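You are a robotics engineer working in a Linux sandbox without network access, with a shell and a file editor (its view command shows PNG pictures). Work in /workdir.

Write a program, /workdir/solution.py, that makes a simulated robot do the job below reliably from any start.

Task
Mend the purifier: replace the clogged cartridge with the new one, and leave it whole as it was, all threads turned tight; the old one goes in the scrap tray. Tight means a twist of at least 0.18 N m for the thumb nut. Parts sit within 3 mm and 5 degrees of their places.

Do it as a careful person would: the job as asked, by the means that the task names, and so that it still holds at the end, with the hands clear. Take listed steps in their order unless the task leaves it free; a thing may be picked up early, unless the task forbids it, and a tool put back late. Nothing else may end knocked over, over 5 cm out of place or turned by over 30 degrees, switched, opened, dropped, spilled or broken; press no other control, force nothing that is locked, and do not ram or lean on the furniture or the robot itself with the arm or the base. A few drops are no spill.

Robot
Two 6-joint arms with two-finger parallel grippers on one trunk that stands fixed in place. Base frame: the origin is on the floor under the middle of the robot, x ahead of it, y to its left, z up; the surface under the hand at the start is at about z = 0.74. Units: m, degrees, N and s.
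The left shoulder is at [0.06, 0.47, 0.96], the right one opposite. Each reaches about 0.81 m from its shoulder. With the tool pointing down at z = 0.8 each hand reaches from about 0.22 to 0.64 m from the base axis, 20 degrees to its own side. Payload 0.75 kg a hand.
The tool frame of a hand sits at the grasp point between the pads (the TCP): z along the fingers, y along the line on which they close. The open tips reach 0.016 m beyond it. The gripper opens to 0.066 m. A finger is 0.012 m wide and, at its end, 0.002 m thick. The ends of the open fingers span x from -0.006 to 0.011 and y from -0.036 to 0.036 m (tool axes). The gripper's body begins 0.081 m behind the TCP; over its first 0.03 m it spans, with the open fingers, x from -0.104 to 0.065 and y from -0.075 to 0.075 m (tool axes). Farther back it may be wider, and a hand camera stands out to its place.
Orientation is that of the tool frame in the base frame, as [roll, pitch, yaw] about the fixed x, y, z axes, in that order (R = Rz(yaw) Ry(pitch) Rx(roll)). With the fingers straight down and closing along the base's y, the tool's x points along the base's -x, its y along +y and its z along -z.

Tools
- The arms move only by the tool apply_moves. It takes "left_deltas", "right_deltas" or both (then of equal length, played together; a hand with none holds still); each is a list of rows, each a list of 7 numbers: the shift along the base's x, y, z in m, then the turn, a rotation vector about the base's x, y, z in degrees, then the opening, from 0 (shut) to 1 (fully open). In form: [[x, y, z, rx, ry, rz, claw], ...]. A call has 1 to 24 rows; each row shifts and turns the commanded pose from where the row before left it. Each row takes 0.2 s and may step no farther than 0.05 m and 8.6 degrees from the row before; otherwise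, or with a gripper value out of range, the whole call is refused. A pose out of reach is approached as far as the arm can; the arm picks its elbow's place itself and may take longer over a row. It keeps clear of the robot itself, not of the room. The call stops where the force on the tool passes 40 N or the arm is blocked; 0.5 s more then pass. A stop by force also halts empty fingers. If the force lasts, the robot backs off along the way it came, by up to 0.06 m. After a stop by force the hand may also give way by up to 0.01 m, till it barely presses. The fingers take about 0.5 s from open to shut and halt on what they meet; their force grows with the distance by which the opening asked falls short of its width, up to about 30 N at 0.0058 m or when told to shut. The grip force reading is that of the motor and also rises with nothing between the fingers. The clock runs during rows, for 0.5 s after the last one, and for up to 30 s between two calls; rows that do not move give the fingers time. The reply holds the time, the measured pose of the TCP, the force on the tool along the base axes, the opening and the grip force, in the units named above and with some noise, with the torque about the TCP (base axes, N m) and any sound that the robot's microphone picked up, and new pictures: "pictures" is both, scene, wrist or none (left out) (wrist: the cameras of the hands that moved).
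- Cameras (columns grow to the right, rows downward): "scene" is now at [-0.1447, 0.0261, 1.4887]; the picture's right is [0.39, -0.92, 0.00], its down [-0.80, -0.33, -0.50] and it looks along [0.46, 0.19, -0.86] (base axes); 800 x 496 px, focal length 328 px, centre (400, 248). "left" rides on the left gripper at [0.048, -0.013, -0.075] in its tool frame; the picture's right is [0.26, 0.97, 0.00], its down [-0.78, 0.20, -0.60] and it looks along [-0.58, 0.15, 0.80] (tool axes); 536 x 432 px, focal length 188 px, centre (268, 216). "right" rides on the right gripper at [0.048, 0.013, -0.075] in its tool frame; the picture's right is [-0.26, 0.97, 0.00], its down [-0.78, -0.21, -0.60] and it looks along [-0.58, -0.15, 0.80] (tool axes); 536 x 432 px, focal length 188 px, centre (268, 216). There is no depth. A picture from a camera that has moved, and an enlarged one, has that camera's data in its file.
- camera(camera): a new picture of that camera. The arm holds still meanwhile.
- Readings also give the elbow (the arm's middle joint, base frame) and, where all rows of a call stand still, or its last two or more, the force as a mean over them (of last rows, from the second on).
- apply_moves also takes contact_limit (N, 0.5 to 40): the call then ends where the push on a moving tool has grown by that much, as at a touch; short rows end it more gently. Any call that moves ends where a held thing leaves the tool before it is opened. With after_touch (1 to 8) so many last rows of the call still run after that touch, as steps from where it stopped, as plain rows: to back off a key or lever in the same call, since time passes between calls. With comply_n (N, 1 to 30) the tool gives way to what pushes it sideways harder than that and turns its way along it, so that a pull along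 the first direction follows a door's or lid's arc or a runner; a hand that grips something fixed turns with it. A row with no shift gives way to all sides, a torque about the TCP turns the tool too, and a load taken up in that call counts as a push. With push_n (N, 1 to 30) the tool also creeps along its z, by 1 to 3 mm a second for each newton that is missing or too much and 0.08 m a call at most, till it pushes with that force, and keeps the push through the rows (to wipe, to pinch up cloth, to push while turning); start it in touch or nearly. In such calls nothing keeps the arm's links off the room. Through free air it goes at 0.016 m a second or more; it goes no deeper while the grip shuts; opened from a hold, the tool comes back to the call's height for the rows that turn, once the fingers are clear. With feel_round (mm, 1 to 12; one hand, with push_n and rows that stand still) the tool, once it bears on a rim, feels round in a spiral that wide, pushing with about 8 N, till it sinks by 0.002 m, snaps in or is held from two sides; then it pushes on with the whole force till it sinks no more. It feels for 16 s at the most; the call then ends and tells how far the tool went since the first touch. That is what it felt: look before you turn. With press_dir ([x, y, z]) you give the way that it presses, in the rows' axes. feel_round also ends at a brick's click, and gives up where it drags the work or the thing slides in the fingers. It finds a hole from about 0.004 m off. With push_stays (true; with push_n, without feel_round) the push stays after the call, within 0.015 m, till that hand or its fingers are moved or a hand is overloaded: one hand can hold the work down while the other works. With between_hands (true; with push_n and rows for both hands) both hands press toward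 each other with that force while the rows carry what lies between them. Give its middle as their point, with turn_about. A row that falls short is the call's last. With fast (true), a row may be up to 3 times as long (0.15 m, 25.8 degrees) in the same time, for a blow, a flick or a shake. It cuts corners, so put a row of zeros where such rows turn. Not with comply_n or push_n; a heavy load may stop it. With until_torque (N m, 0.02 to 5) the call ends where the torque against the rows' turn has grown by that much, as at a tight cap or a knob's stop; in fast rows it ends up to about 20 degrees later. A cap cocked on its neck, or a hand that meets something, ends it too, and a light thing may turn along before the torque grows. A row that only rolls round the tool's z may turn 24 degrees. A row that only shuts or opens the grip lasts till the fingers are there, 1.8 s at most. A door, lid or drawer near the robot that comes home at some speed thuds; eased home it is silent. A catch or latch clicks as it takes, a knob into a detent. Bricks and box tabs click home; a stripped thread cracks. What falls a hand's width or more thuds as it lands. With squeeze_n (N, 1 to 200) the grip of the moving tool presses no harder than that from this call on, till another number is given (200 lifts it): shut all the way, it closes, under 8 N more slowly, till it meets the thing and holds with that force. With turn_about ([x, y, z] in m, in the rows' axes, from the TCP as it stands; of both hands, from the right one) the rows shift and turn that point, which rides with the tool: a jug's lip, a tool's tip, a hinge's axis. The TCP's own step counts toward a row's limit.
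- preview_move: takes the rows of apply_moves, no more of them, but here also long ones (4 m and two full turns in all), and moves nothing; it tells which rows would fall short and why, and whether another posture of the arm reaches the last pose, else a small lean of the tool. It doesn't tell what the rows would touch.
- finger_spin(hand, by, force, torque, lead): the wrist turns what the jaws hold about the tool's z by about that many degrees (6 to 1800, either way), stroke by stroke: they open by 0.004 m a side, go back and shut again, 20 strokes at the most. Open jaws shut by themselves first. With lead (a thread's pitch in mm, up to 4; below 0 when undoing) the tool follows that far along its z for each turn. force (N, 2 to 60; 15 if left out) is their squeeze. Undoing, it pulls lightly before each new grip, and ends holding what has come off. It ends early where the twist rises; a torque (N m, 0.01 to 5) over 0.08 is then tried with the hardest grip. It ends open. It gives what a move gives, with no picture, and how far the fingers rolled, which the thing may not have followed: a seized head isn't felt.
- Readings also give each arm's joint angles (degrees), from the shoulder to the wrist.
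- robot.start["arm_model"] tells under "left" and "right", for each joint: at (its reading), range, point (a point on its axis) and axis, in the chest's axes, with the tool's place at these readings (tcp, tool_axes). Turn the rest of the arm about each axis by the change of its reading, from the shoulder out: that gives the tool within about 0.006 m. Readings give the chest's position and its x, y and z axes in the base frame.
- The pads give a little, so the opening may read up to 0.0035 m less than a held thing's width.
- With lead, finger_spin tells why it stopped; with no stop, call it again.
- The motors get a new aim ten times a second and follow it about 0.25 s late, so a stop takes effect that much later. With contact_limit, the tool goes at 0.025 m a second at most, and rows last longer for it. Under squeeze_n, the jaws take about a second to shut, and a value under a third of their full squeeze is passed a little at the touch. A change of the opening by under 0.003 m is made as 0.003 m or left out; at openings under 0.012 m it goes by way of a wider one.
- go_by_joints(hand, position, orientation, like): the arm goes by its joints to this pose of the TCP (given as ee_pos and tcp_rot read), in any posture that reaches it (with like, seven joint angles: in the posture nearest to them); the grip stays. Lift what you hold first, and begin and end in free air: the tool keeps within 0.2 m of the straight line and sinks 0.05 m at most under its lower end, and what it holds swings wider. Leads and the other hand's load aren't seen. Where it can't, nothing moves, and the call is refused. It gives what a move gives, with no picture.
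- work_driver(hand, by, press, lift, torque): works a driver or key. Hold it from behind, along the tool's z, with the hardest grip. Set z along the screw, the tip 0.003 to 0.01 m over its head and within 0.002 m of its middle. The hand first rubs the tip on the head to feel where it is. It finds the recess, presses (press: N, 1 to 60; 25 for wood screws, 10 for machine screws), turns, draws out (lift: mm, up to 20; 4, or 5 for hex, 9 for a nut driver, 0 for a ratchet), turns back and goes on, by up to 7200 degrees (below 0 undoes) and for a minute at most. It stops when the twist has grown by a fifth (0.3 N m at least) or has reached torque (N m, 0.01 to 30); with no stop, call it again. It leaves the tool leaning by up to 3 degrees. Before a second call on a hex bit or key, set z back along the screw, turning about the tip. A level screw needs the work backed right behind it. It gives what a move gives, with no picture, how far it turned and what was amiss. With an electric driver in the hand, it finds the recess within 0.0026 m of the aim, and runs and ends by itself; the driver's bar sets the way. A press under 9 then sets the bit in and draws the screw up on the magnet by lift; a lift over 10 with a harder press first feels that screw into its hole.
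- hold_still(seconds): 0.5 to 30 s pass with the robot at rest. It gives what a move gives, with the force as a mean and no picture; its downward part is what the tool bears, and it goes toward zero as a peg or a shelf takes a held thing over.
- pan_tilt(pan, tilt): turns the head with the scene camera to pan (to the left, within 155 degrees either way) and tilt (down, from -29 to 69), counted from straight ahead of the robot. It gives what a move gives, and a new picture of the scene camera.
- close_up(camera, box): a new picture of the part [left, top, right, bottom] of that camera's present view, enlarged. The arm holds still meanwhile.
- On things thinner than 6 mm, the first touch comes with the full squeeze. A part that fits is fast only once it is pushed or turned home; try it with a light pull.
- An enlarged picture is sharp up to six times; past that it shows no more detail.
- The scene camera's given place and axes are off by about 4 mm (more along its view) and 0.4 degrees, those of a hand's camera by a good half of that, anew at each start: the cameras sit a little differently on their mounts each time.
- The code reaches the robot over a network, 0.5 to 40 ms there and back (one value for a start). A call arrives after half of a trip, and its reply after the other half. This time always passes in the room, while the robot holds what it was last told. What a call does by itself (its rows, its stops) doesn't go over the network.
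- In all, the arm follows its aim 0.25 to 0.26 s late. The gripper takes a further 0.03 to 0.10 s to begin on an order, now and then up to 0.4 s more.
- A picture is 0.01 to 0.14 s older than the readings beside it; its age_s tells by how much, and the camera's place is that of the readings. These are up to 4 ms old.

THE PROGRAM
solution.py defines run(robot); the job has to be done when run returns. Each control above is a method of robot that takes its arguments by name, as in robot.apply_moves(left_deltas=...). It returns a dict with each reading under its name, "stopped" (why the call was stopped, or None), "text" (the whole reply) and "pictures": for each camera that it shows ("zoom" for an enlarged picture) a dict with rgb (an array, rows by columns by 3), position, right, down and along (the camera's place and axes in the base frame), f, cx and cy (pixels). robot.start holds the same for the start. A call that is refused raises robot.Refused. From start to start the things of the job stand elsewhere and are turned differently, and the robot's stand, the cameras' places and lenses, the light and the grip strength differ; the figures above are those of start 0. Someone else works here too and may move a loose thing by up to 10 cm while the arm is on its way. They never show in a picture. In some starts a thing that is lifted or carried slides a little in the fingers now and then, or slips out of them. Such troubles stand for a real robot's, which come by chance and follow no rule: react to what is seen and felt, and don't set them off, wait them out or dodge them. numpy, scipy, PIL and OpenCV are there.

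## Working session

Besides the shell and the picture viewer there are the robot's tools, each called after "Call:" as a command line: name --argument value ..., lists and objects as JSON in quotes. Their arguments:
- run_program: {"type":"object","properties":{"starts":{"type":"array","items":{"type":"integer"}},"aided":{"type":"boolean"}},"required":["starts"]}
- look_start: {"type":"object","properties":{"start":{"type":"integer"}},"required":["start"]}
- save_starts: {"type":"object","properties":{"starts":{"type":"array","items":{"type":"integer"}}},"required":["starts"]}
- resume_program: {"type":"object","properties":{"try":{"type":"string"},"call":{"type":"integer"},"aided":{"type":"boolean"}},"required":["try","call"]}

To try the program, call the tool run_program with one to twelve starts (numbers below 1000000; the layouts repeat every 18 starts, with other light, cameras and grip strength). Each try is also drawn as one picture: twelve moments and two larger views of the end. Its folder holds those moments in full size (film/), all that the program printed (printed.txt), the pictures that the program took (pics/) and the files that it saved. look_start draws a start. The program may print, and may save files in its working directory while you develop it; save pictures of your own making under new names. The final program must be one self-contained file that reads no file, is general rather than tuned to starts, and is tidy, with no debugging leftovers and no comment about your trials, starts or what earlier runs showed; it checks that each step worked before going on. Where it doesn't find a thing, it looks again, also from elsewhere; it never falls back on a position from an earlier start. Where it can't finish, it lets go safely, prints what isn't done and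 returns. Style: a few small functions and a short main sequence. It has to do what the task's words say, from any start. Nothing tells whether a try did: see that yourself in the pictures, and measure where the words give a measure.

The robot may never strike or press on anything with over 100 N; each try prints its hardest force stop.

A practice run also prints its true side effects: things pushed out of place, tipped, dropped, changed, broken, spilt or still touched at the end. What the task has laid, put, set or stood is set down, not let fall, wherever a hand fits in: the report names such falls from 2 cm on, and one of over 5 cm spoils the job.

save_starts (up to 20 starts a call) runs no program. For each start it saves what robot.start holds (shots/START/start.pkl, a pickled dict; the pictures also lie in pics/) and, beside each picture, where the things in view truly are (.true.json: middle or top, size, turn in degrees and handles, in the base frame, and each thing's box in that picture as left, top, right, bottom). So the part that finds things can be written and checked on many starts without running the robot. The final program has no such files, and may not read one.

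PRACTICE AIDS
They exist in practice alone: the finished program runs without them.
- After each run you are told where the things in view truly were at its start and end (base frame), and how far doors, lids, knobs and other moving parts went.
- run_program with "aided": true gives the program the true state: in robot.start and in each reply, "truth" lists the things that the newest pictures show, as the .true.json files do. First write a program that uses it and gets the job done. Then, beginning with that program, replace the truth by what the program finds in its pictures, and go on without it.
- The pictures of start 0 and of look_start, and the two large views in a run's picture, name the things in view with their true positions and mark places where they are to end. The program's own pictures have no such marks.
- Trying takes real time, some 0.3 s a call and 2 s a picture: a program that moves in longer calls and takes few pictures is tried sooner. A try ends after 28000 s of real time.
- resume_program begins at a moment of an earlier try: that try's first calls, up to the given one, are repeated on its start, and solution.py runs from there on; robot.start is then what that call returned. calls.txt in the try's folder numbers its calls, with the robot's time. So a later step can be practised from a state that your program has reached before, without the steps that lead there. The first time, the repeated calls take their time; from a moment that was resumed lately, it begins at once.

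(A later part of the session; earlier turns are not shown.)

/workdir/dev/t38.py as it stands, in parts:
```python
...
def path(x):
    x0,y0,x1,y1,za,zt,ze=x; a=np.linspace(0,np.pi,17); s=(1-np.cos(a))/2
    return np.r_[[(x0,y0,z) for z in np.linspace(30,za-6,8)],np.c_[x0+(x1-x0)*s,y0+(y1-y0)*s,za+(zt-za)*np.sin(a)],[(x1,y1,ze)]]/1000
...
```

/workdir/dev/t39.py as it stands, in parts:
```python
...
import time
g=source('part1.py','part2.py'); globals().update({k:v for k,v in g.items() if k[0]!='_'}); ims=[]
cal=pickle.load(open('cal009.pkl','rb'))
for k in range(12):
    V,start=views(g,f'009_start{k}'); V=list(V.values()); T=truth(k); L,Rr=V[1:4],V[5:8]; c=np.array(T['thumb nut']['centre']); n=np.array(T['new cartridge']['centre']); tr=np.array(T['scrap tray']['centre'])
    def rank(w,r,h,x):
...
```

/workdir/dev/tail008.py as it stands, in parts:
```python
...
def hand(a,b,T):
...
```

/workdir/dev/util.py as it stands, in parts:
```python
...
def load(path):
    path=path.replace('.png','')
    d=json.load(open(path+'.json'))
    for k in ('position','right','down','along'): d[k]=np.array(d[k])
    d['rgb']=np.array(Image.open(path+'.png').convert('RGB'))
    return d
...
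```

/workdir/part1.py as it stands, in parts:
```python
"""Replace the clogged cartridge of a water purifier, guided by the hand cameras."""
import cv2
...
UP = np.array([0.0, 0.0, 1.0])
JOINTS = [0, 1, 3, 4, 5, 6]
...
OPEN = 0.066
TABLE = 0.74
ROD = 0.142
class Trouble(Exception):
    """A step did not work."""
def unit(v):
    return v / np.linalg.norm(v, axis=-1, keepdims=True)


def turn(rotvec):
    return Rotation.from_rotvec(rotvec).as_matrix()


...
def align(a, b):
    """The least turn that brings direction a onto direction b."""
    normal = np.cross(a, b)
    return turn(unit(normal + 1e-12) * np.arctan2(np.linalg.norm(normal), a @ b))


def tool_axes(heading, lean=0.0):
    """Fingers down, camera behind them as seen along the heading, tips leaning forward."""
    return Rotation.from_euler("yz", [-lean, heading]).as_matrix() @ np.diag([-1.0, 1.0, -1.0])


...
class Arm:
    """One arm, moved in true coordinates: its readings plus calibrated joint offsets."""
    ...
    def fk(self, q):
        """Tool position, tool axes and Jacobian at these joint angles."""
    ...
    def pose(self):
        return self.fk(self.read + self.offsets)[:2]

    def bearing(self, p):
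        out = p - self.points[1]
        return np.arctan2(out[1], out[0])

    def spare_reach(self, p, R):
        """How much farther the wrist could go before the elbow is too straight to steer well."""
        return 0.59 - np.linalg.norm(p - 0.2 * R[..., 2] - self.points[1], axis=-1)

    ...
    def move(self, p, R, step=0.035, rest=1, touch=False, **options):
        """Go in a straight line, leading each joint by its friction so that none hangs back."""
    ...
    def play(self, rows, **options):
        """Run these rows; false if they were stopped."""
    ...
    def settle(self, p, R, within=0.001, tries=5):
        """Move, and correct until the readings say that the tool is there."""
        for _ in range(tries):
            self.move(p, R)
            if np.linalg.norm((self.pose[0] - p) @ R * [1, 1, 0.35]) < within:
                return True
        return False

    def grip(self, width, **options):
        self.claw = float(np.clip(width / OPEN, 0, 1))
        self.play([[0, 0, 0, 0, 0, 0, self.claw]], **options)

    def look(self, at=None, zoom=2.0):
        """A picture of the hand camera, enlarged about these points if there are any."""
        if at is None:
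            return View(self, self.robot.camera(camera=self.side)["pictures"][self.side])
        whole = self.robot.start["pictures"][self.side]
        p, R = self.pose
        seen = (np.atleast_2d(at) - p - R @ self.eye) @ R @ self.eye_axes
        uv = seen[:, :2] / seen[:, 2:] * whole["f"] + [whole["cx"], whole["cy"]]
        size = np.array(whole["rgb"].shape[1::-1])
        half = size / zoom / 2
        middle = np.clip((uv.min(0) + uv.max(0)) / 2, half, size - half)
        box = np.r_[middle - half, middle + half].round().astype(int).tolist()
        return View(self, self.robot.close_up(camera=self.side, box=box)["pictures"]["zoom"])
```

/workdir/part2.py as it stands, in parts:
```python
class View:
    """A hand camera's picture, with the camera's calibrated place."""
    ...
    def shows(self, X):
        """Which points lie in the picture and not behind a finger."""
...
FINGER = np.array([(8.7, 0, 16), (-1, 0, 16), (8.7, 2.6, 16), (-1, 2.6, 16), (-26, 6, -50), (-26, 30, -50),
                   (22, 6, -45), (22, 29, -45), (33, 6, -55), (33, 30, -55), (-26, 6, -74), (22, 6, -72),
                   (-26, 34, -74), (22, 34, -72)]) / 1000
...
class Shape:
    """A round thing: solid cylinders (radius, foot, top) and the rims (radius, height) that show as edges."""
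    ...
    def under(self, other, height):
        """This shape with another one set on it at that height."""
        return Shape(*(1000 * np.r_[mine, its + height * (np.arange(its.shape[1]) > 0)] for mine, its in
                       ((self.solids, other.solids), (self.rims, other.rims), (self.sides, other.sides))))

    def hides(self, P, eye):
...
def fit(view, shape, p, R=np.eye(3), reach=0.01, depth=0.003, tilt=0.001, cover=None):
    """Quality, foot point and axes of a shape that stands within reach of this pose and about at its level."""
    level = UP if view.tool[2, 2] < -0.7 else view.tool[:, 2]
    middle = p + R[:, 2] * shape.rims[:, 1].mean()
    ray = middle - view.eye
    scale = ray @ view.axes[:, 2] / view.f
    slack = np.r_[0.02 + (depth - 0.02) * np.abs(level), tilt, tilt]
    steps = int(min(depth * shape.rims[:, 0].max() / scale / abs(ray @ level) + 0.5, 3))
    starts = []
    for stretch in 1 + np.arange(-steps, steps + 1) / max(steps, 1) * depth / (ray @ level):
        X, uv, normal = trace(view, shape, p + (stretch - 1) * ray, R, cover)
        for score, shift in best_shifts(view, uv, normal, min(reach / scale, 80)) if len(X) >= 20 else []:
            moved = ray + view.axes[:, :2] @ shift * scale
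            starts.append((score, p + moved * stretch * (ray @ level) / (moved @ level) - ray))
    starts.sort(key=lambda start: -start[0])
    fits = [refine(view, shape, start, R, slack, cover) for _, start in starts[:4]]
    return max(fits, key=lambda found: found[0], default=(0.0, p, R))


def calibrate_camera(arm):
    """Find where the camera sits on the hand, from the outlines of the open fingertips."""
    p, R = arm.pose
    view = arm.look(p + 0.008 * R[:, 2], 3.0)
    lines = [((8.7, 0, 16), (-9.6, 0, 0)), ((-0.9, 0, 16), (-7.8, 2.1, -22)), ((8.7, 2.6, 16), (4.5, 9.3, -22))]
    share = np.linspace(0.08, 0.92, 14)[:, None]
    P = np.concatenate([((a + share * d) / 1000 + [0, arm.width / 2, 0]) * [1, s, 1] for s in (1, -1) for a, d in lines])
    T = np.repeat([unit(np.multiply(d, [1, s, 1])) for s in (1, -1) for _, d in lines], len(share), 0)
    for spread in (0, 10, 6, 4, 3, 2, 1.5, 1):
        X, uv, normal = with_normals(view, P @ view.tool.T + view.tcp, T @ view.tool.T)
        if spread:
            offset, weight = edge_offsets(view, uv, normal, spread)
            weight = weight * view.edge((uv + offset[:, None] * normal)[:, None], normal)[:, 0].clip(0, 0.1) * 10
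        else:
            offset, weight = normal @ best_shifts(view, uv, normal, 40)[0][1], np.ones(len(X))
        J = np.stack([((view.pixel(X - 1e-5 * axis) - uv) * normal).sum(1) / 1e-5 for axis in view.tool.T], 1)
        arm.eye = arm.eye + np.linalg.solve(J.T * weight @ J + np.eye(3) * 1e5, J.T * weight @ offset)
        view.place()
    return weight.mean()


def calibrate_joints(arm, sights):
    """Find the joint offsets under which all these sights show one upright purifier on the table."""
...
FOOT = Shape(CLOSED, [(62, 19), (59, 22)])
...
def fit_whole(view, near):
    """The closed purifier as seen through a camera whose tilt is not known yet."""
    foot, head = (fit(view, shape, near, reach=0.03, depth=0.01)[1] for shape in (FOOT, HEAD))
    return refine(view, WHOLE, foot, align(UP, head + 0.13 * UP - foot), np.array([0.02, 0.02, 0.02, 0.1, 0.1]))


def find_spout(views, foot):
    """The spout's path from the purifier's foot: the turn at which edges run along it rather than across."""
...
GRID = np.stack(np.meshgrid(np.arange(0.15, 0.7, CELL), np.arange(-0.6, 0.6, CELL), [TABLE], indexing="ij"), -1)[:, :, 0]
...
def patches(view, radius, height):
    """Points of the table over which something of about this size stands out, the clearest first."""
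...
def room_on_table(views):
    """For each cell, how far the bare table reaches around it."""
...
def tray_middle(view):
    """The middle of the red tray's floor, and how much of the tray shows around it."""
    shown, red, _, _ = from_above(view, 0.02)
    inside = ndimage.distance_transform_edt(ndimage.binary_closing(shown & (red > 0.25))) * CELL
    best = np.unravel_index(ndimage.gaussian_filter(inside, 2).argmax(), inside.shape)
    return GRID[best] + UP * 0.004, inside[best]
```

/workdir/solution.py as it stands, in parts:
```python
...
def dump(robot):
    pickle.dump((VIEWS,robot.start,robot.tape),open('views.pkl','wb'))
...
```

View /workdir/pics/a.png

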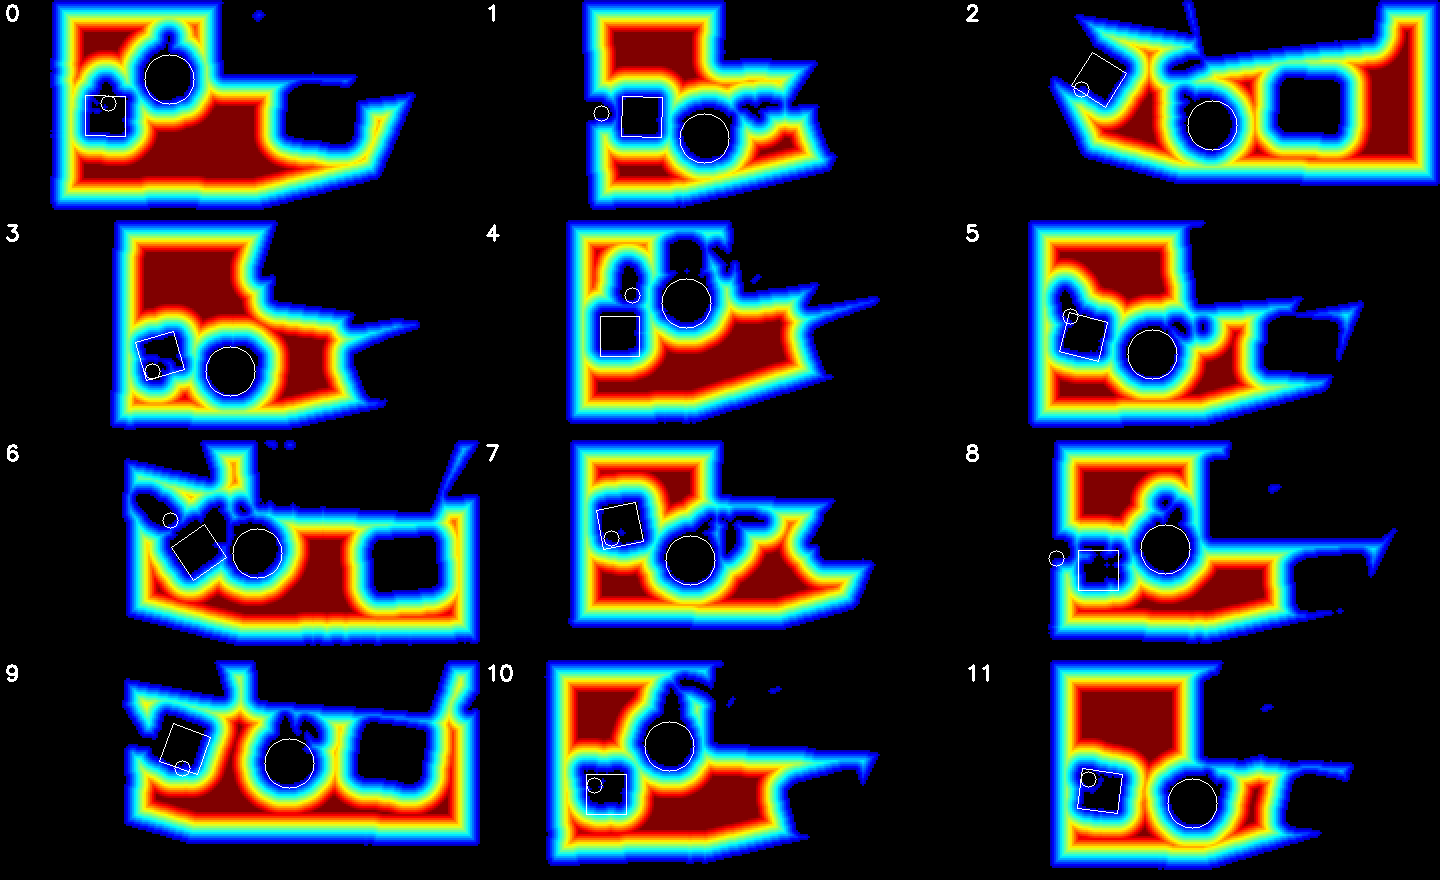

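```bash
cd /workdir && python3 - <<'E'
s=open('part1.py').read()
a=s.index("    def look(self")
s=s[:a]+'''    def look(self, at=None, around=0.0):
        """A picture of the hand camera, enlarged on these points and what is around them if there are any."""
        if at is None:
            return View(self, self.robot.camera(camera=self.side)["pictures"][self.side])
        whole = self.robot.start["pictures"][self.side]
        p, R = self.pose
        seen = (np.atleast_2d(at) - p - R @ self.eye) @ R @ self.eye_axes
        scale = whole["f"] / np.maximum(seen[:, 2:], 0.02)
        uv = seen[:, :2] * scale + [whole["cx"], whole["cy"]]
        low, high = (uv - around * scale).min(0), (uv + around * scale).max(0)
        size = np.array(whole["rgb"].shape[1::-1])
        half = size / 2 * np.clip(1.25 * ((high - low) / size).max(), 0.25, 0.8)
        middle = np.clip((low + high) / 2, half, size - half)
        box = np.r_[middle - half, middle + half].round().astype(int).tolist()
        return View(self, self.robot.close_up(camera=self.side, box=box)["pictures"]["zoom"])

    def travel(self, p, R):
        """Rise above all that stands on the table, go across and come down to this pose."""
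        here, axes = self.pose
        height = TABLE + 0.165 + (max(self.load.in_hand[0][2], 0.018) if self.load else 0.018)
        for spot, tool in ((here, axes), (p, R)):
            if spot[2] < height - 0.005 and np.linalg.norm((p - here)[:2]) > 0.015:
                self.go(self.within_reach(np.r_[spot[:2], height], tool), tool)
        self.go(p, R)

    def within_reach(self, p, R):
        inward = unit((self.points[1] - p) * [1, 1, 0])
        while self.spare_reach(p, R) < 0:
            p = p + 0.002 * inward
        return p

    def go(self, p, R, **options):
        if not self.move(p, R, **options):
            raise Trouble(f"the {self.side} arm was stopped: {self.reply['stopped']}")

    def withdraw(self):
        self.travel(np.array([0.28, 0.34 * self.sign, 1.06]), tool_axes(0))
'''
open('part1.py','w').write(s)
s=open('part2.py').read()
s=s.replace("view = arm.look(p + 0.008 * R[:, 2], 3.0)","view = arm.look(p + 0.008 * R[:, 2], 0.031)")
s=s.replace("slack = np.r_[0.02 + (depth - 0.02) * np.abs(level), tilt, tilt]","slack = np.r_[0.02 + (depth - 0.02) * np.abs(level), tilt * np.ones(2)]")
open('part2.py','w').write(s)
E
cat > part3.py <<'E'


BASE = Shape([(62, 0, 19), (59, 0, 22), (35, 22, 30), (4, 30, 142)], [(62, 19), (59, 22)])
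NUT = Shape([(8.5, 0, 5), (13.5, 5, 15)], [(13.6, 14), (12.7, 15), (4, 15), (13.6, 5)], [(13.7, 5, 14)])
HOUSING = Shape([(29, 0, 108.5), (27.5, 108, 110)], [(29, 100), (29, 108.5), (27.5, 110), (4.75, 110), (29, 0)],
                [(29, 0, 108.5)])
BLOCK = Shape([(20, 0, 22)], [(20, 22), (20, 0), (4.75, 20.5), (6.25, 22)], [(20, 0, 22)])
RING = Shape([(17, 0, 8)], [(17, 8), (17, 0), (5.8, 8)])
CARTRIDGE = Shape([(20, 0, 4), (19, 4, 56), (20, 56, 60)],
                  [(20, 60), (20, 56), (20, 4), (20, 0), (6.25, 60), (6.25, 0)], [(19, 4, 56)])
LOOKOUTS = [(0.31, 0.10, 0.0), (0.36, 0.22, 0.2), (0.33, 0.34, 0.0), (0.40, 0.40, 0.1), (0.28, 0.22, -0.1)]
MEETING = np.array([0.31, 0.0, 1.03])
SEEN = 0.42


class Part:
    """A part: its height on the purifier, the height at which the pads take it, and where it is now."""

    def __init__(self, name, shape, seat, hold, pad_x=0.003):
        self.name, self.shape, self.seat, self.hold = name, shape, seat, hold
        self.radius, _, self.height = shape.solids.max(0)
        self.width, self.opening = 2 * self.radius, min(2 * self.radius + 0.016, OPEN)
        self.pad = np.array([pad_x, 0.0, 0.010])
        self.foot, self.axes, self.spot = None, np.eye(3), None
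        self.in_hand, self.lean = None, 0.0

    @property
    def middle(self):
        return self.foot + self.axes[:, 2] * self.height / 2

    @property
    def lying(self):
        return abs(self.axes[2, 2]) < 0.5

    def tcp(self, R):
        return self.foot + self.axes[:, 2] * self.hold - R @ self.pad

    def flip(self):
        self.foot, self.axes = self.foot + self.axes[:, 2] * self.height, self.axes * [1, -1, -1]

    def ride(self, arm):
        """Take the pose that the hand gives it."""
        p, R = arm.pose
        self.foot, self.axes = p + R @ self.in_hand[0], R @ self.in_hand[1]

    def sit_in(self, arm):
        p, R = arm.pose
        self.in_hand = (self.foot - p) @ R, R.T @ self.axes


class Bench:
    """What is known of the table and the things on it."""

    def __init__(self, robot):
        self.arms = [Arm(robot, "left"), Arm(robot, "right")]
        self.body = Part("purifier", FOOT, 0.0, 0.0)
        self.nut = Part("thumb nut", NUT, 0.132, 0.013, pad_x=0.0)
        self.housing = Part("housing with its lid", HOUSING, 0.022, 0.094)
        self.block = Part("carbon block", BLOCK, 0.098, 0.0115)
        self.ring = Part("centring ring", RING, 0.090, 0.010)
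        self.old = Part("clogged cartridge", CARTRIDGE, 0.030, 0.045)
        self.new = Part("new cartridge", CARTRIDGE, 0.030, 0.045)
        self.stack = [self.old, self.ring, self.block, self.housing, self.nut]
        self.loose = []
        self.worker = self.spout = self.room = self.tray = None
        self.lean = 0.0

    def nearest_arm(self, p):
        return min(self.arms, key=lambda arm: np.linalg.norm(p - arm.points[1]))

    def other(self, arm):
        return self.arms[arm is self.arms[0]]

    def holder(self, part):
        return next((arm for arm in self.arms if arm.load is part), None)

    def shape(self):
        """The purifier with the parts that are on it now; the nut, which travels on its thread, only hides."""
        shape = BASE
        for part in self.stack:
            shape = shape.under(Shape([(14, 0, 25)], []) if part is self.nut else part.shape, part.seat)
        return shape

    def obstacles(self):
        """Upright cylinders as x, y, radius and top."""
        rows = [(*self.body.foot[:2], radius, TABLE + top) for radius, _, top in self.shape().solids]
        rows += [(x, y, 0.008, z + 0.005) for x, y, z in self.spout[8::2] + self.body.foot]
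        rows += [(*part.middle[:2], part.radius + 0.015 * part.lying, part.foot[2] + part.height) for part in self.loose]
        return np.array(rows)


def hand_points(opening):
    """Points on the fingers and on the underside of the gripper's body, in tool axes."""
    finger = np.concatenate([np.linspace(FINGER[a], FINGER[b], 7) for a, b in ((2, 9), (3, 5), (0, 8), (1, 4), (5, 9))])
    finger = finger + [0, opening / 2, 0]
    x, y = np.meshgrid(np.linspace(-0.104, 0.065, 11), np.linspace(-0.075, 0.075, 10))
    return np.r_[finger, finger * [1, -1, 1], np.c_[x.ravel(), y.ravel(), np.full(x.size, -0.078)]]


def posture(bench, arm, part, point, lean, rise=0.06, headings=None):
    """The margin and the tool axes of the best way to bring the pads to this point and lift them from it."""
    if headings is None:
        headings = arm.bearing(point) + np.radians(np.arange(-135, 136, 15))
    R = np.array([tool_axes(heading, lean) for heading in headings])
    p = point - R @ part.pad
    things = bench.obstacles()
    things = things[np.linalg.norm(things[:, :2] - point[:2], axis=1) > 0.02]
    X = (hand_points(part.opening) @ R.transpose(0, 2, 1) + p[:, None])[:, :, None]
    clear = np.maximum(np.linalg.norm(X[..., :2] - things[:, :2], axis=-1) - things[:, 2], X[..., 2] - things[:, 3])
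    spare = np.minimum(arm.spare_reach(p, R), arm.spare_reach(p + UP * rise, R))
    awkward = np.abs((headings - arm.bearing(point) + np.pi) % (2 * np.pi) - np.pi)
    margin = np.minimum(clear.min((1, 2)), spare + 0.01).clip(max=0.025) - 0.003 * awkward - (awkward > 2.6)
    return margin.max(), R[margin.argmax()]


def rod_posture(bench, part, lean):
    point = bench.body.foot + UP * (part.seat + part.hold)
    return posture(bench, bench.worker, part, point, lean, ROD + 0.01 - part.seat)


def free_spot(bench, part, lean, booked=()):
    """The place on the bare table where the working hand has the most room for this part."""
    arm, best = bench.worker, (-1.0, None)
    others = [(other, other.middle) for other in bench.loose] + [(other, other.spot) for other in booked]
    for spot, room in zip(GRID[::2, ::2].reshape(-1, 3), bench.room[::2, ::2].ravel()):
        margins = [0.025, room - part.radius - 0.015, spot[0] - 0.225, 0.25 * (0.60 - spot[0]),
                   np.linalg.norm(spot - arm.points[1]) - 0.31]
        for other, place in others:
            gap = 0.055 if {part, other} == {bench.housing, bench.block} else 0.02
            margins.append(np.linalg.norm((spot - place)[:2]) - part.radius - other.radius - gap)
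        penalty = 0.02 * np.linalg.norm(spot - arm.points[1])
        if min(margins) - penalty > max(best[0], -0.03):
            margin = min(*margins, posture(bench, arm, part, spot + UP * part.hold, lean, 0.165)[0])
            best = max(best, (margin - penalty, spot), key=lambda option: option[0])
    if best[0] < -0.025:
        raise Trouble(f"there is no room for the {part.name}")
    return best[1]


def wide_views(bench, arm, near=None, count=len(LOOKOUTS)):
    """Pictures of the table from one place after another, the first from over this point."""
    bench.other(arm).withdraw_if_near = None
    poses = [(np.array([x, y * arm.sign, 1.06]), tool_axes(0, lean)) for x, y, lean in LOOKOUTS[:count]]
    if near is not None:
        R = tool_axes(arm.bearing(near))
        poses.insert(0, (arm.within_reach(np.r_[near[:2], 1.03] + 0.02 * R[:, 0], R), R))
    for p, R in poses:
        arm.travel(p, R)
        yield arm.look()


def lies(part, point):
    """The poses in which a part may rest over this point of the table, each with the slack of its tilt."""
    yield point + UP * 0.004, np.eye(3), 0.003
    if part.shape is CARTRIDGE:
        for heading in np.radians(np.arange(0, 180, 30)):
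            axis = np.array([np.cos(heading), np.sin(heading), 0])
            yield point + UP * part.radius - axis * part.height / 2, np.c_[UP, np.cross(axis, UP), axis], (0.2, 0.003)


def find(bench, part):
    """Search the table for a part, with one hand's camera and then the other's; the arm that found it."""
    first = bench.arms[0] if part.foot is None else bench.nearest_arm(part.foot)
    known = [other for other in [bench.body] + bench.loose if other is not part and other.foot is not None]
    for arm in (first, bench.other(first)):
        bench.other(arm).withdraw()
        for view in wide_views(bench, arm, part.foot):
            points = [point for point in patches(view, part.radius, min(part.height / 2, 0.03))
                      if all(np.linalg.norm((point - other.middle)[:2]) > other.radius + 0.015 for other in known)]
            for point in points[:4]:
                close = arm.look(point + UP * 0.03, part.radius + 0.04)
                quality, foot, axes = max((fit(close, part.shape, p, R, 0.025, 0.008, tilt) for p, R, tilt in lies(part, point)),
                                          key=lambda found: found[0])
                if quality > 0.6:
                    part.foot, part.axes = foot, axes
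                    return arm
    raise Trouble(f"the {part.name} is nowhere to be seen")


def find_tray(bench):
    for arm in bench.arms[::-1]:
        for view in wide_views(bench, arm, bench.tray):
            middle, inside = tray_middle(view)
            if inside > 0.045:
                bench.tray = middle
                return arm.withdraw()
        arm.withdraw()
    raise Trouble("the scrap tray is nowhere to be seen")


def calibrate(bench, arm):
    """Look at the closed purifier from four sides and fit the arm's joint offsets to what shows."""
    foot, views = bench.body.foot, []
    for back, side, height in ((0.07, 0.0, 0.27), (0.04, 0.6, 0.22), (0.04, -0.6, 0.22), (0.03, 0.0, 0.2)):
        R = tool_axes(arm.bearing(foot) + side)
        p = arm.within_reach(foot + UP * height + (back + 0.02) * R[:, 0], R)
        arm.travel(p, R)
        arm.play([[0, 0, 0, 0, 0, 0, arm.claw]])
        views.append(arm.look([foot + UP * 0.02, foot + UP * 0.13], 0.07))
        sights = [(view, *fit_whole(view, foot)) for view in views]
        sights = [(view, p, R) for view, quality, p, R in sights if quality > 0.5]
        if sights:
            foot = calibrate_joints(arm, sights)
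        for view in views:
            view.place()
    if len(sights) < 2:
        raise Trouble("the purifier does not show clearly")
    return foot, views


def survey(bench):
    """Calibrate both arms on the purifier, then find the free table, the tray and the new cartridge."""
    for arm in sorted(bench.arms, key=lambda arm: -arm.sign * arm.pose[0][1]):
        arm.withdraw()
    for arm in bench.arms:
        calibrate_camera(arm)
    find(bench, bench.body)
    bench.worker = bench.nearest_arm(bench.body.foot)
    for arm in (bench.other(bench.worker), bench.worker):
        bench.other(arm).withdraw()
        foot, views = calibrate(bench, arm)
    bench.body.foot, bench.spout = foot, find_spout(views, foot)
    bench.nut.foot = foot + UP * bench.nut.seat
    leans = np.radians([0, 6, 12, 18, 24])
    bench.lean = max(leans, key=lambda lean: min(rod_posture(bench, bench.housing, lean)[0], 0.012) - 0.001 * lean)
    bench.room = room_on_table(list(wide_views(bench, bench.worker, count=3)))
    bench.worker.withdraw()
    find_tray(bench)
    find(bench, bench.new)
    bench.loose.append(bench.new)


def see_purifier(bench, reach=0.006):
    """Correct the purifier's place at the height of the rod's tip; it slides easily."""
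    arm, body, cover = bench.worker, bench.body, None
    if arm.load:
        arm.load.ride(arm)
        cover = arm.load.shape, arm.load.foot, arm.load.axes
    view = arm.look([body.foot + UP * 0.02, body.foot + UP * 0.08], 0.06)
    quality, foot, axes = fit(view, bench.shape(), body.foot, reach=reach, depth=0.002, tilt=0.004, cover=cover)
    if quality > SEEN:
        body.foot = foot + (axes[:, 2] - UP) * 0.13
        for part in bench.stack:
            part.foot = np.r_[body.foot[:2], part.foot[2] if part is bench.nut else body.foot[2] + part.seat]
    return quality > SEEN


def see(bench, arm, part, reach, depth=0.003, tilt=0.003):
    """Correct a part's pose from a new picture; false if it is not there."""
    if part in bench.stack and part is not bench.nut:
        return see_purifier(bench, reach)
    view = arm.look([part.foot, part.foot + part.axes[:, 2] * part.height], part.radius + reach)
    quality, foot, axes = fit(view, part.shape, part.foot, part.axes, reach, depth, tilt)
    if quality > SEEN:
        part.foot, part.axes = foot, axes
    return quality > SEEN


def see_held(bench, arm):
    """Measure how the load sits between the fingers; it may have slid."""
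    part = arm.load
    part.ride(arm)
    if see(bench, arm, part, 0.004, 0.003, 0.15 * part.height):
        part.sit_in(arm)


def close_on(bench, arm, part):
    """Shut the fingers and make sure by their gap that they hold this part."""
    arm.grip(0)
    if not -0.0045 < arm.width - part.width < 0.002:
        raise Trouble(f"the fingers missed the {part.name}")
    part.sit_in(arm)
    part.in_hand[0][1] = -part.in_hand[1][1, 2] * part.hold
    arm.load = part
    for group in (bench.stack, bench.loose):
        if part in group:
            group.remove(part)


def let_go(arm):
    part, arm.load = arm.load, None
    part.ride(arm)
    arm.grip(part.opening)


def grasp_posture(bench, arm, part):
    if part in bench.stack:
        part.lean = bench.lean
        return rod_posture(bench, part, part.lean)[1]
    if not part.lying:
        part.lean = bench.lean * (arm is bench.worker and part is not bench.nut)
        return posture(bench, arm, part, part.foot + UP * part.hold, part.lean)[1]
    part.lean, axis = 0.0, part.axes[:, 2]
    heading = np.arctan2(axis[1], axis[0])
    R = posture(bench, arm, part, part.middle, 0.0, headings=heading + np.array([0, np.pi]))[1]
    if R[:, 0] @ axis > 0:
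        part.flip()
    return R


def pick(bench, arm, part):
    """Come down on a part, looking at it on the way, take it and lift it clear."""
    on_rod = part in bench.stack
    if on_rod:
        part.foot = bench.body.foot + UP * part.seat
    arm.grip(part.opening)
    for back, reach in ((0.10, 0.025), (0.032, 0.006)):
        R = grasp_posture(bench, arm, part)
        arm.travel(arm.within_reach(part.tcp(R) - back * R[:, 2], R), R)
        if not see(bench, arm, part, reach, tilt=(0.1, 0.003) if part.lying else 0.003):
            find(bench, bench.body if on_rod else part)
            raise Trouble(f"the {part.name} was not where it had been")
    R = grasp_posture(bench, arm, part) if part.lying else R
    for back in (0.016, 0.0):
        arm.go(part.tcp(R) - back * R[:, 2], R, step=0.006)
    close_on(bench, arm, part)
    rise = ROD + 0.01 - part.seat if on_rod else 0.03
    arm.go(arm.pose[0] + UP * rise, R, step=0.008, touch=True)


def hand_over(bench, giver):
    """Pass a cartridge to the other hand, which takes it by the free end; that hand."""
    part, taker = giver.load, bench.other(giver)
    across = abs(part.in_hand[1][2, 2]) < 0.5
    toward = np.array([0.0, giver.sign, 0.0])
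    taker.withdraw()
    taker.grip(OPEN)
    sideways = [tool_axes(-arm.sign * np.pi / 2, np.pi / 2) @ turn(UP * arm.sign * roll)
                for arm, roll in ((giver, -np.pi / 2), (taker, np.pi))]
    R = tool_axes(giver.sign * np.pi / 2) if across else sideways[0]
    R = align(R @ part.in_hand[1][:, 2], toward) @ R
    giver.travel(MEETING - toward * part.height / 2 - R @ part.in_hand[0], R)
    part.ride(giver)
    part.flip()
    for back, reach, depth in ((0.11, 0.03, 0.02), (0.06, 0.008, 0.005), (0.032, 0.005, 0.003)):
        R = align(sideways[1][:, 2], -part.axes[:, 2]) @ sideways[1]
        taker.go(part.tcp(R) - back * R[:, 2], R, rest=2)
        if not see(bench, taker, part, reach, depth, 0.05):
            raise Trouble(f"the {taker.side} hand does not see the {part.name} that it is to take")
    for back in (0.016, 0.0):
        taker.go(part.tcp(R) - back * R[:, 2], R, step=0.006)
    close_on(bench, taker, part)
    giver.load, part.lean = None, 0.0
    giver.grip(OPEN)
    p, R = giver.pose
    giver.go(p - 0.07 * R[:, 2], R, step=0.012)
    giver.withdraw()
    return taker


def upright(part, R):
    """These tool axes, turned so that the held part stands straight."""
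    return align(R @ part.in_hand[1][:, 2], UP) @ R


def lower(arm, foot, R, beyond):
    """Let the load down in short steps till something bears it; how far above this point its foot is then."""
    goal = foot - R @ arm.load.in_hand[0]
    for z in np.arange(arm.pose[0][2] - 0.004, goal[2] - beyond, -0.004):
        if not arm.move(np.r_[goal[:2], z], R, touch=True) or arm.pose[0][2] - z > 0.0028:
            break
    return arm.pose[0][2] - goal[2]


def set_down(bench, arm, spot):
    """Stand the load on this spot, let go, and look that it stands."""
    part = arm.load
    R = posture(bench, arm, part, spot + UP * part.hold, part.lean)[1]
    arm.travel(spot + UP * 0.035 - R @ part.in_hand[0], R)
    see_held(bench, arm)
    R = upright(part, R)
    arm.go(spot + UP * 0.009 - R @ part.in_hand[0], R, step=0.007)
    lower(arm, spot, R, 0.016)
    arm.move(arm.pose[0], R, touch=True)
    let_go(arm)
    part.axes = np.eye(3)
    bench.loose.append(part)
    arm.go(arm.pose[0] - 0.045 * R[:, 2], R, step=0.01)
    if not see(bench, arm, part, 0.006):
        raise Trouble(f"the {part.name} does not stand where it was put")


def park(bench, part):
    set_down(bench, bench.worker, bench.block.foot + UP * bench.block.height if part is bench.ring else part.spot)


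def book_spots(bench):
    booked = []
    for part in (bench.block, bench.housing, bench.nut):
        part.spot = free_spot(bench, part, bench.lean * (part is not bench.nut), booked)
        booked.append(part)


def make_ready(bench, part):
    """Stand a cartridge that lies on its side, or that is out of reach, before the working hand."""
    if not part.lying and posture(bench, bench.worker, part, part.foot + UP * part.hold, bench.lean)[0] > 0:
        return
    arm = bench.nearest_arm(part.foot)
    bench.other(arm).withdraw()
    pick(bench, arm, part)
    arm = hand_over(bench, arm)
    if arm is not bench.worker:
        hand_over(bench, arm)
    set_down(bench, bench.worker, free_spot(bench, part, 0.0))


def scrap(bench, part):
    """Stand the old cartridge in the tray, with whichever hand reaches there."""
    arm = bench.holder(part)
    if arm is not bench.nearest_arm(bench.tray):
        arm = hand_over(bench, arm)
    for view in wide_views(bench, arm, bench.tray - 0.06 * unit((bench.tray - arm.points[1]) * [1, 1, 0])):
        middle, inside = tray_middle(view)
        if inside > 0.04:
            bench.tray = middle
            set_down(bench, arm, middle)
            return arm.withdraw()
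    raise Trouble("the scrap tray is nowhere to be seen")


def over_rod(bench, R, stages):
    """Bring the load's hole over the rod, down through these heights of its foot; the tool axes for it."""
    arm, part = bench.worker, bench.worker.load
    arm.travel(arm.within_reach(bench.body.foot + UP * (ROD + 0.025) - R @ part.in_hand[0], R), R)
    see_held(bench, arm)
    R = upright(part, R)
    for height, reach in zip(stages, (0.025, 0.004, 0.004)):
        if not see_purifier(bench, reach):
            raise Trouble("the purifier was not where it had been")
        arm.go(bench.body.foot + UP * height - R @ part.in_hand[0], R, step=0.006)
    return R


def thread(bench, part):
    """Slide the held part down the rod to its seat, feeling for the hole where it catches."""
    arm = bench.worker
    catch = ROD - 0.094 * (part is bench.housing)
    R = over_rod(bench, rod_posture(bench, part, part.lean)[1], (ROD + 0.014, catch + 0.012, catch + 0.005))
    seat = bench.body.foot + UP * part.seat
    for _ in range(5):
        if lower(arm, seat, R, 0.008) < 0.003:
            break
        arm.play([[0, 0, 0, 0, 0, 0, 0]] * 3, push_n=6, feel_round=4, press_dir=[0, 0, -1])
        part.ride(arm)
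        seat = np.r_[part.foot[:2], seat[2]]
    else:
        raise Trouble(f"the {part.name} does not go down the rod")
    arm.move(arm.pose[0], R, touch=True)
    let_go(arm)
    bench.stack.append(part)
    arm.go(arm.pose[0] + UP * max(0.04, TABLE + ROD + 0.025 - arm.pose[0][2]), R, step=0.012)
    if not see_purifier(bench):
        raise Trouble(f"the {part.name} does not sit on the purifier")


def grip_nut(bench, twist):
    """Roll the open hand to this twist, centre it on the nut and close it."""
    arm, nut = bench.worker, bench.nut
    arm.roll(twist - arm.twist)
    see_purifier(bench)
    see(bench, arm, nut, 0.003, 0.002)
    R = tool_axes(arm.bearing(nut.foot) + np.radians(twist))
    arm.settle(nut.tcp(R), R, tries=4)
    arm.grip(0)
    if not -0.0045 < arm.width - nut.width < 0.002:
        raise Trouble("the fingers missed the thumb nut")
    return R


def hover_over_nut(bench):
    arm, nut = bench.worker, bench.nut
    R = tool_axes(arm.bearing(nut.foot))
    arm.grip(nut.opening)
    arm.travel(arm.within_reach(nut.tcp(R) + UP * 0.05, R), R)
    if not see_purifier(bench, 0.025):
        find(bench, bench.body)
        raise Trouble("the purifier was not where it had been")
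    arm.go(nut.tcp(R) + UP * 0.014, R, step=0.008)
    arm.go(nut.tcp(R), R, step=0.006)


def unscrew(bench):
    """Turn the nut off, stroke by stroke, till it follows a light pull."""
    arm, nut = bench.worker, bench.nut
    hover_over_nut(bench)
    for _ in range(16):
        R = grip_nut(bench, -160)
        nut.sit_in(arm)
        arm.roll(320)
        nut.foot = nut.foot + UP * 0.0011
        if nut.foot[2] > bench.body.foot[2] + ROD - 0.0025:
            p, R = arm.pose[0], tool_axes(arm.bearing(nut.foot) + np.radians(arm.twist))
            arm.move(p + UP * 0.009, R, step=0.004, touch=True)
            if arm.pose[0][2] - p[2] > 0.006:
                arm.load = nut
                bench.stack.remove(nut)
                return
            arm.move(p, R, touch=True)
        arm.grip(nut.opening)
    raise Trouble("the thumb nut does not come off")


def start_nut(bench, nut):
    """Set the held nut on the rod's tip and give it its first turn."""
    arm = bench.worker
    R = over_rod(bench, tool_axes(arm.bearing(bench.body.foot) + np.radians(160)), (ROD + 0.01, ROD + 0.004))
    lower(arm, bench.body.foot + UP * ROD, R, 0.01)
    arm.roll(-160 - arm.twist, step=12)
    let_go(arm)
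    nut.axes = np.eye(3)
    bench.stack.append(nut)


def tighten(bench):
    arm, nut = bench.worker, bench.nut
    for _ in range(16):
        grip_nut(bench, 160)
        near = nut.foot[2] < bench.body.foot[2] + nut.seat + 0.0025
        if not arm.roll(-160 - arm.twist, step=6 if near else 23, until_torque=0.2):
            for _ in range(20):
                if arm.reply[arm.side + "_moment"][2] > 0.3 or arm.twist < -170:
                    break
                arm.roll(-2)
            arm.grip(nut.opening)
            return
        nut.foot = nut.foot - UP * 0.0011
        arm.grip(nut.opening)
    raise Trouble("the thumb nut does not get tight")


def recover(bench, part):
    """After a mishap: note where a lost part must have gone, and get the empty hands clear."""
    for arm in bench.arms:
        if arm.load and arm.width < arm.load.width - 0.006:
            let_go(arm)
            on_rod = np.linalg.norm((part.foot - bench.body.foot)[:2]) < 0.008 and part.foot[2] < TABLE + ROD
            (bench.stack if on_rod else bench.loose).append(part)
            part.foot, part.axes = np.r_[part.foot[:2], TABLE + part.seat * on_rod], np.eye(3)
        if not arm.load:
            arm.grip(max(part.opening, arm.width))
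        p, R = arm.pose
        arm.move(arm.within_reach(p - 0.05 * R[:, 2], R), R, step=0.012, touch=True)


def persist(bench, part, step):
    """Run a step, and try it again after a mishap."""
    for _ in range(4):
        try:
            return step()
        except Trouble as trouble:
            print("Trying again:", trouble)
            recover(bench, part)
    raise Trouble(f"gave up on the {part.name}")


def carry(bench, part, deliver):
    def step():
        if not bench.holder(part):
            if part is bench.nut and part in bench.stack:
                unscrew(bench)
            else:
                if part.shape is CARTRIDGE and part in bench.loose:
                    make_ready(bench, part)
                pick(bench, bench.worker, part)
        deliver(bench, part)
    persist(bench, part, step)


def mend(bench):
    survey(bench)
    persist(bench, bench.new, lambda: make_ready(bench, bench.new))
    bench.other(bench.worker).withdraw()
    book_spots(bench)
    for part in (bench.nut, bench.housing, bench.block, bench.ring):
        carry(bench, part, park)
    carry(bench, bench.old, scrap)
    for part in (bench.new, bench.ring, bench.block, bench.housing):
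        carry(bench, part, thread)
    carry(bench, bench.nut, start_nut)
    tighten(bench)


def run(robot):
    bench = Bench(robot)
    try:
        mend(bench)
    except Trouble as trouble:
        print("Not finished:", trouble)
    for arm in bench.arms:
        arm.withdraw()
E
sed -i '/withdraw_if_near/d' part3.py
cat > harness.py <<'E'


import pickle, json, time, os, traceback, builtins
np.set_printoptions(precision=4,suppress=True,linewidth=190)
OUT=open('out.txt','w')
def say(*a):
    builtins.print(*a,file=OUT); OUT.flush()
def print(*a):
    builtins.print(*[str(x)[:110] for x in a]); say('!!',*a)
class Spy:
    def __init__(s,robot,tape=None):
        s.r=robot; s.Refused=robot.Refused; s.n=0; s.old=tape or []; s.start=s.old[0][2] if tape else robot.start
        s.truth=s.start.get('truth'); s.tape=[('start',{},s.start)]; s.cpu=time.process_time()
    def __getattr__(s,name):
        def f(**kw):
            cpu=time.process_time()-s.cpu; s.n+=1
            if s.n<len(s.old):
                assert s.old[s.n][0]==name,(s.n,name,s.old[s.n][0]); r=s.old[s.n][2]
            else: r=getattr(s.r,name)(**kw)
            s.tape.append((name,kw,r)); s.cpu=time.process_time()
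            if r.get('truth'): s.truth=r['truth']
            side=kw.get('hand') or ('left' if 'left_deltas' in kw else 'right' if 'right_deltas' in kw else None)
            slow=f'cpu={cpu:.1f}' if cpu>1.5 else ''
            if side:
                extra=r['text'].split('clock:')[0].strip(); arm=ARMS[side]
                opts={k:v for k,v in kw.items() if 'deltas' not in k and k!='hand'}
                q=np.radians(r[side+'_joint angles'])[JOINTS]; p=np.array(r[side+'_ee_pos']); p=(p+arm.fk(q+arm.offsets)[0]-arm.fk(q)[0]-[0,0,TABLE])*1000
                say(f"   #{s.n} t={r['clock']} {side[0]} p={p.round(1).tolist()} F={r[side+'_wrist_force']} Mz={r[side+'_moment'][2]} j4={r[side+'_joint angles'][3]} j7={r[side+'_joint angles'][6]} w={r[side+'_width']}",opts or '',(r['stopped'] or '').split(' (the readings')[0],extra if extra not in('done','') else '',[(k,v) for k,v in r.items() if k!='text' and isinstance(v,(str,list)) and not k.startswith(('left','right','chest','stopped','truth','head'))] or '',slow)
            else: say(f"   #{s.n} {name}",slow)
            return r
        return f
VIEWS=[]; ARMS={}; FITS=[]
_init=View.__init__
def _view(s,arm,pic):
    _init(s,arm,pic); s.n=arm.robot.n
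    VIEWS.append(dict(n=s.n,side=arm.side,pic=pic,width=arm.width,offsets=arm.offsets.copy(),eye=arm.eye.copy(),read=s.read,truth=arm.robot.truth))
View.__init__=_view
_ainit=Arm.__init__
def _arm(s,robot,side): ARMS[side]=s; _ainit(s,robot,side)
Arm.__init__=_arm
mm=lambda v:(np.asarray(v)*1000).round(1).tolist()
_fit=fit; QUIET=[0]
def fit(view,shape,p,R=np.eye(3),reach=0.01,depth=0.003,tilt=0.001,cover=None):
    out=_fit(view,shape,p,R,reach,depth,tilt,cover)
    FITS.append(dict(n=view.n,shape=(shape.solids,shape.rims,shape.sides),p=p,R=R,args=(reach,depth,tilt),cover=cover and ((cover[0].solids,cover[0].rims,cover[0].sides),cover[1],cover[2]),out=out))
    if not QUIET[0]: say(f'      fit@{view.n} q={out[0]:.2f} moved={mm(out[1]-p)} at={mm(out[1]-[0,0,TABLE])} axis={mm(out[2][:,2])}')
    return out
def _wrap(name,show=False,quiet=False):
    f=globals()[name]
    def g(*a,**k):
        if not quiet: say(f'> {name}',*[getattr(x,'name',None) or getattr(x,'side','') if isinstance(x,(Part,Arm)) else '' for x in a])
        QUIET[0]+=quiet
        try: r=f(*a,**k)
        finally: QUIET[0]-=quiet
        if show: say(f'< {name}',show(r,*a))
        return r
    globals()[name]=g
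def tru(name):
    return [(t['name'],t.get('centre'),t.get('yaw'),t.get('tilt')) for t in ARMS['left'].robot.truth or [] if t['name'] in name]
for _n in 'find_tray survey pick hand_over set_down scrap thread unscrew start_nut tighten recover see_held'.split(): _wrap(_n)
_wrap('find',lambda r,b,p:(p.foot,p.axes[:,2]))
_wrap('fit_whole',lambda r,v,n:(v.n,round(r[0],2),r[1],r[2][:,2]),True)
_wrap('calibrate',lambda r,b,a:(r[0],np.degrees(a.offsets)))
_wrap('calibrate_camera',lambda r,a:(r,mm(a.eye-a.given_eye)))
_wrap('free_spot',lambda r,b,p,*_:(r,np.degrees(b.lean)))
_wrap('tray_middle',lambda r,v:r)
_wrap('lower',lambda r,a,foot,*_:(mm(r),mm(foot-[0,0,TABLE]),mm(a.load.in_hand[0])))
_wrap('over_rod',lambda r,b,*_:(mm(b.worker.pose[0]+b.worker.pose[1]@b.worker.load.in_hand[0]-b.body.foot),tru(('thumb nut','new cartridge','purifier base'))))
_wrap('close_on',lambda r,b,a,p:(mm(p.in_hand[0]),mm(p.in_hand[1][:,2])))
_wrap('grip_nut',lambda r,b,t:(mm(b.worker.pose[0]-b.nut.tcp(r)),mm(b.nut.foot-b.body.foot),tru(('thumb nut','purifier base'))))
_run=run
def run(robot):
    tape=None
    if os.path.exists('/workdir/resume.txt'):
        name,n=open('/workdir/resume.txt').read().split(); tape=pickle.load(open(f'/workdir/runs/{name}/views.pkl','rb'))[2][:int(n)+1]
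    robot=Spy(robot,tape)
    try: _run(robot)
    except Exception: say(traceback.format_exc()); print('ERR',traceback.format_exc()[-100:])
    finally: pickle.dump((VIEWS,robot.start,robot.tape,FITS),open('views.pkl','wb'))
E
cat part1.py part2.py part3.py harness.py > solution.py; python3 -m pyflakes solution.py 2>/dev/null | head; python3 -c "
import ast;ast.parse(open('solution.py').read())"; du -sh runs; df -h . | tail -1
```

```text
490M	runs
/dev/vda        252G  2.0G   80G   3% /
```

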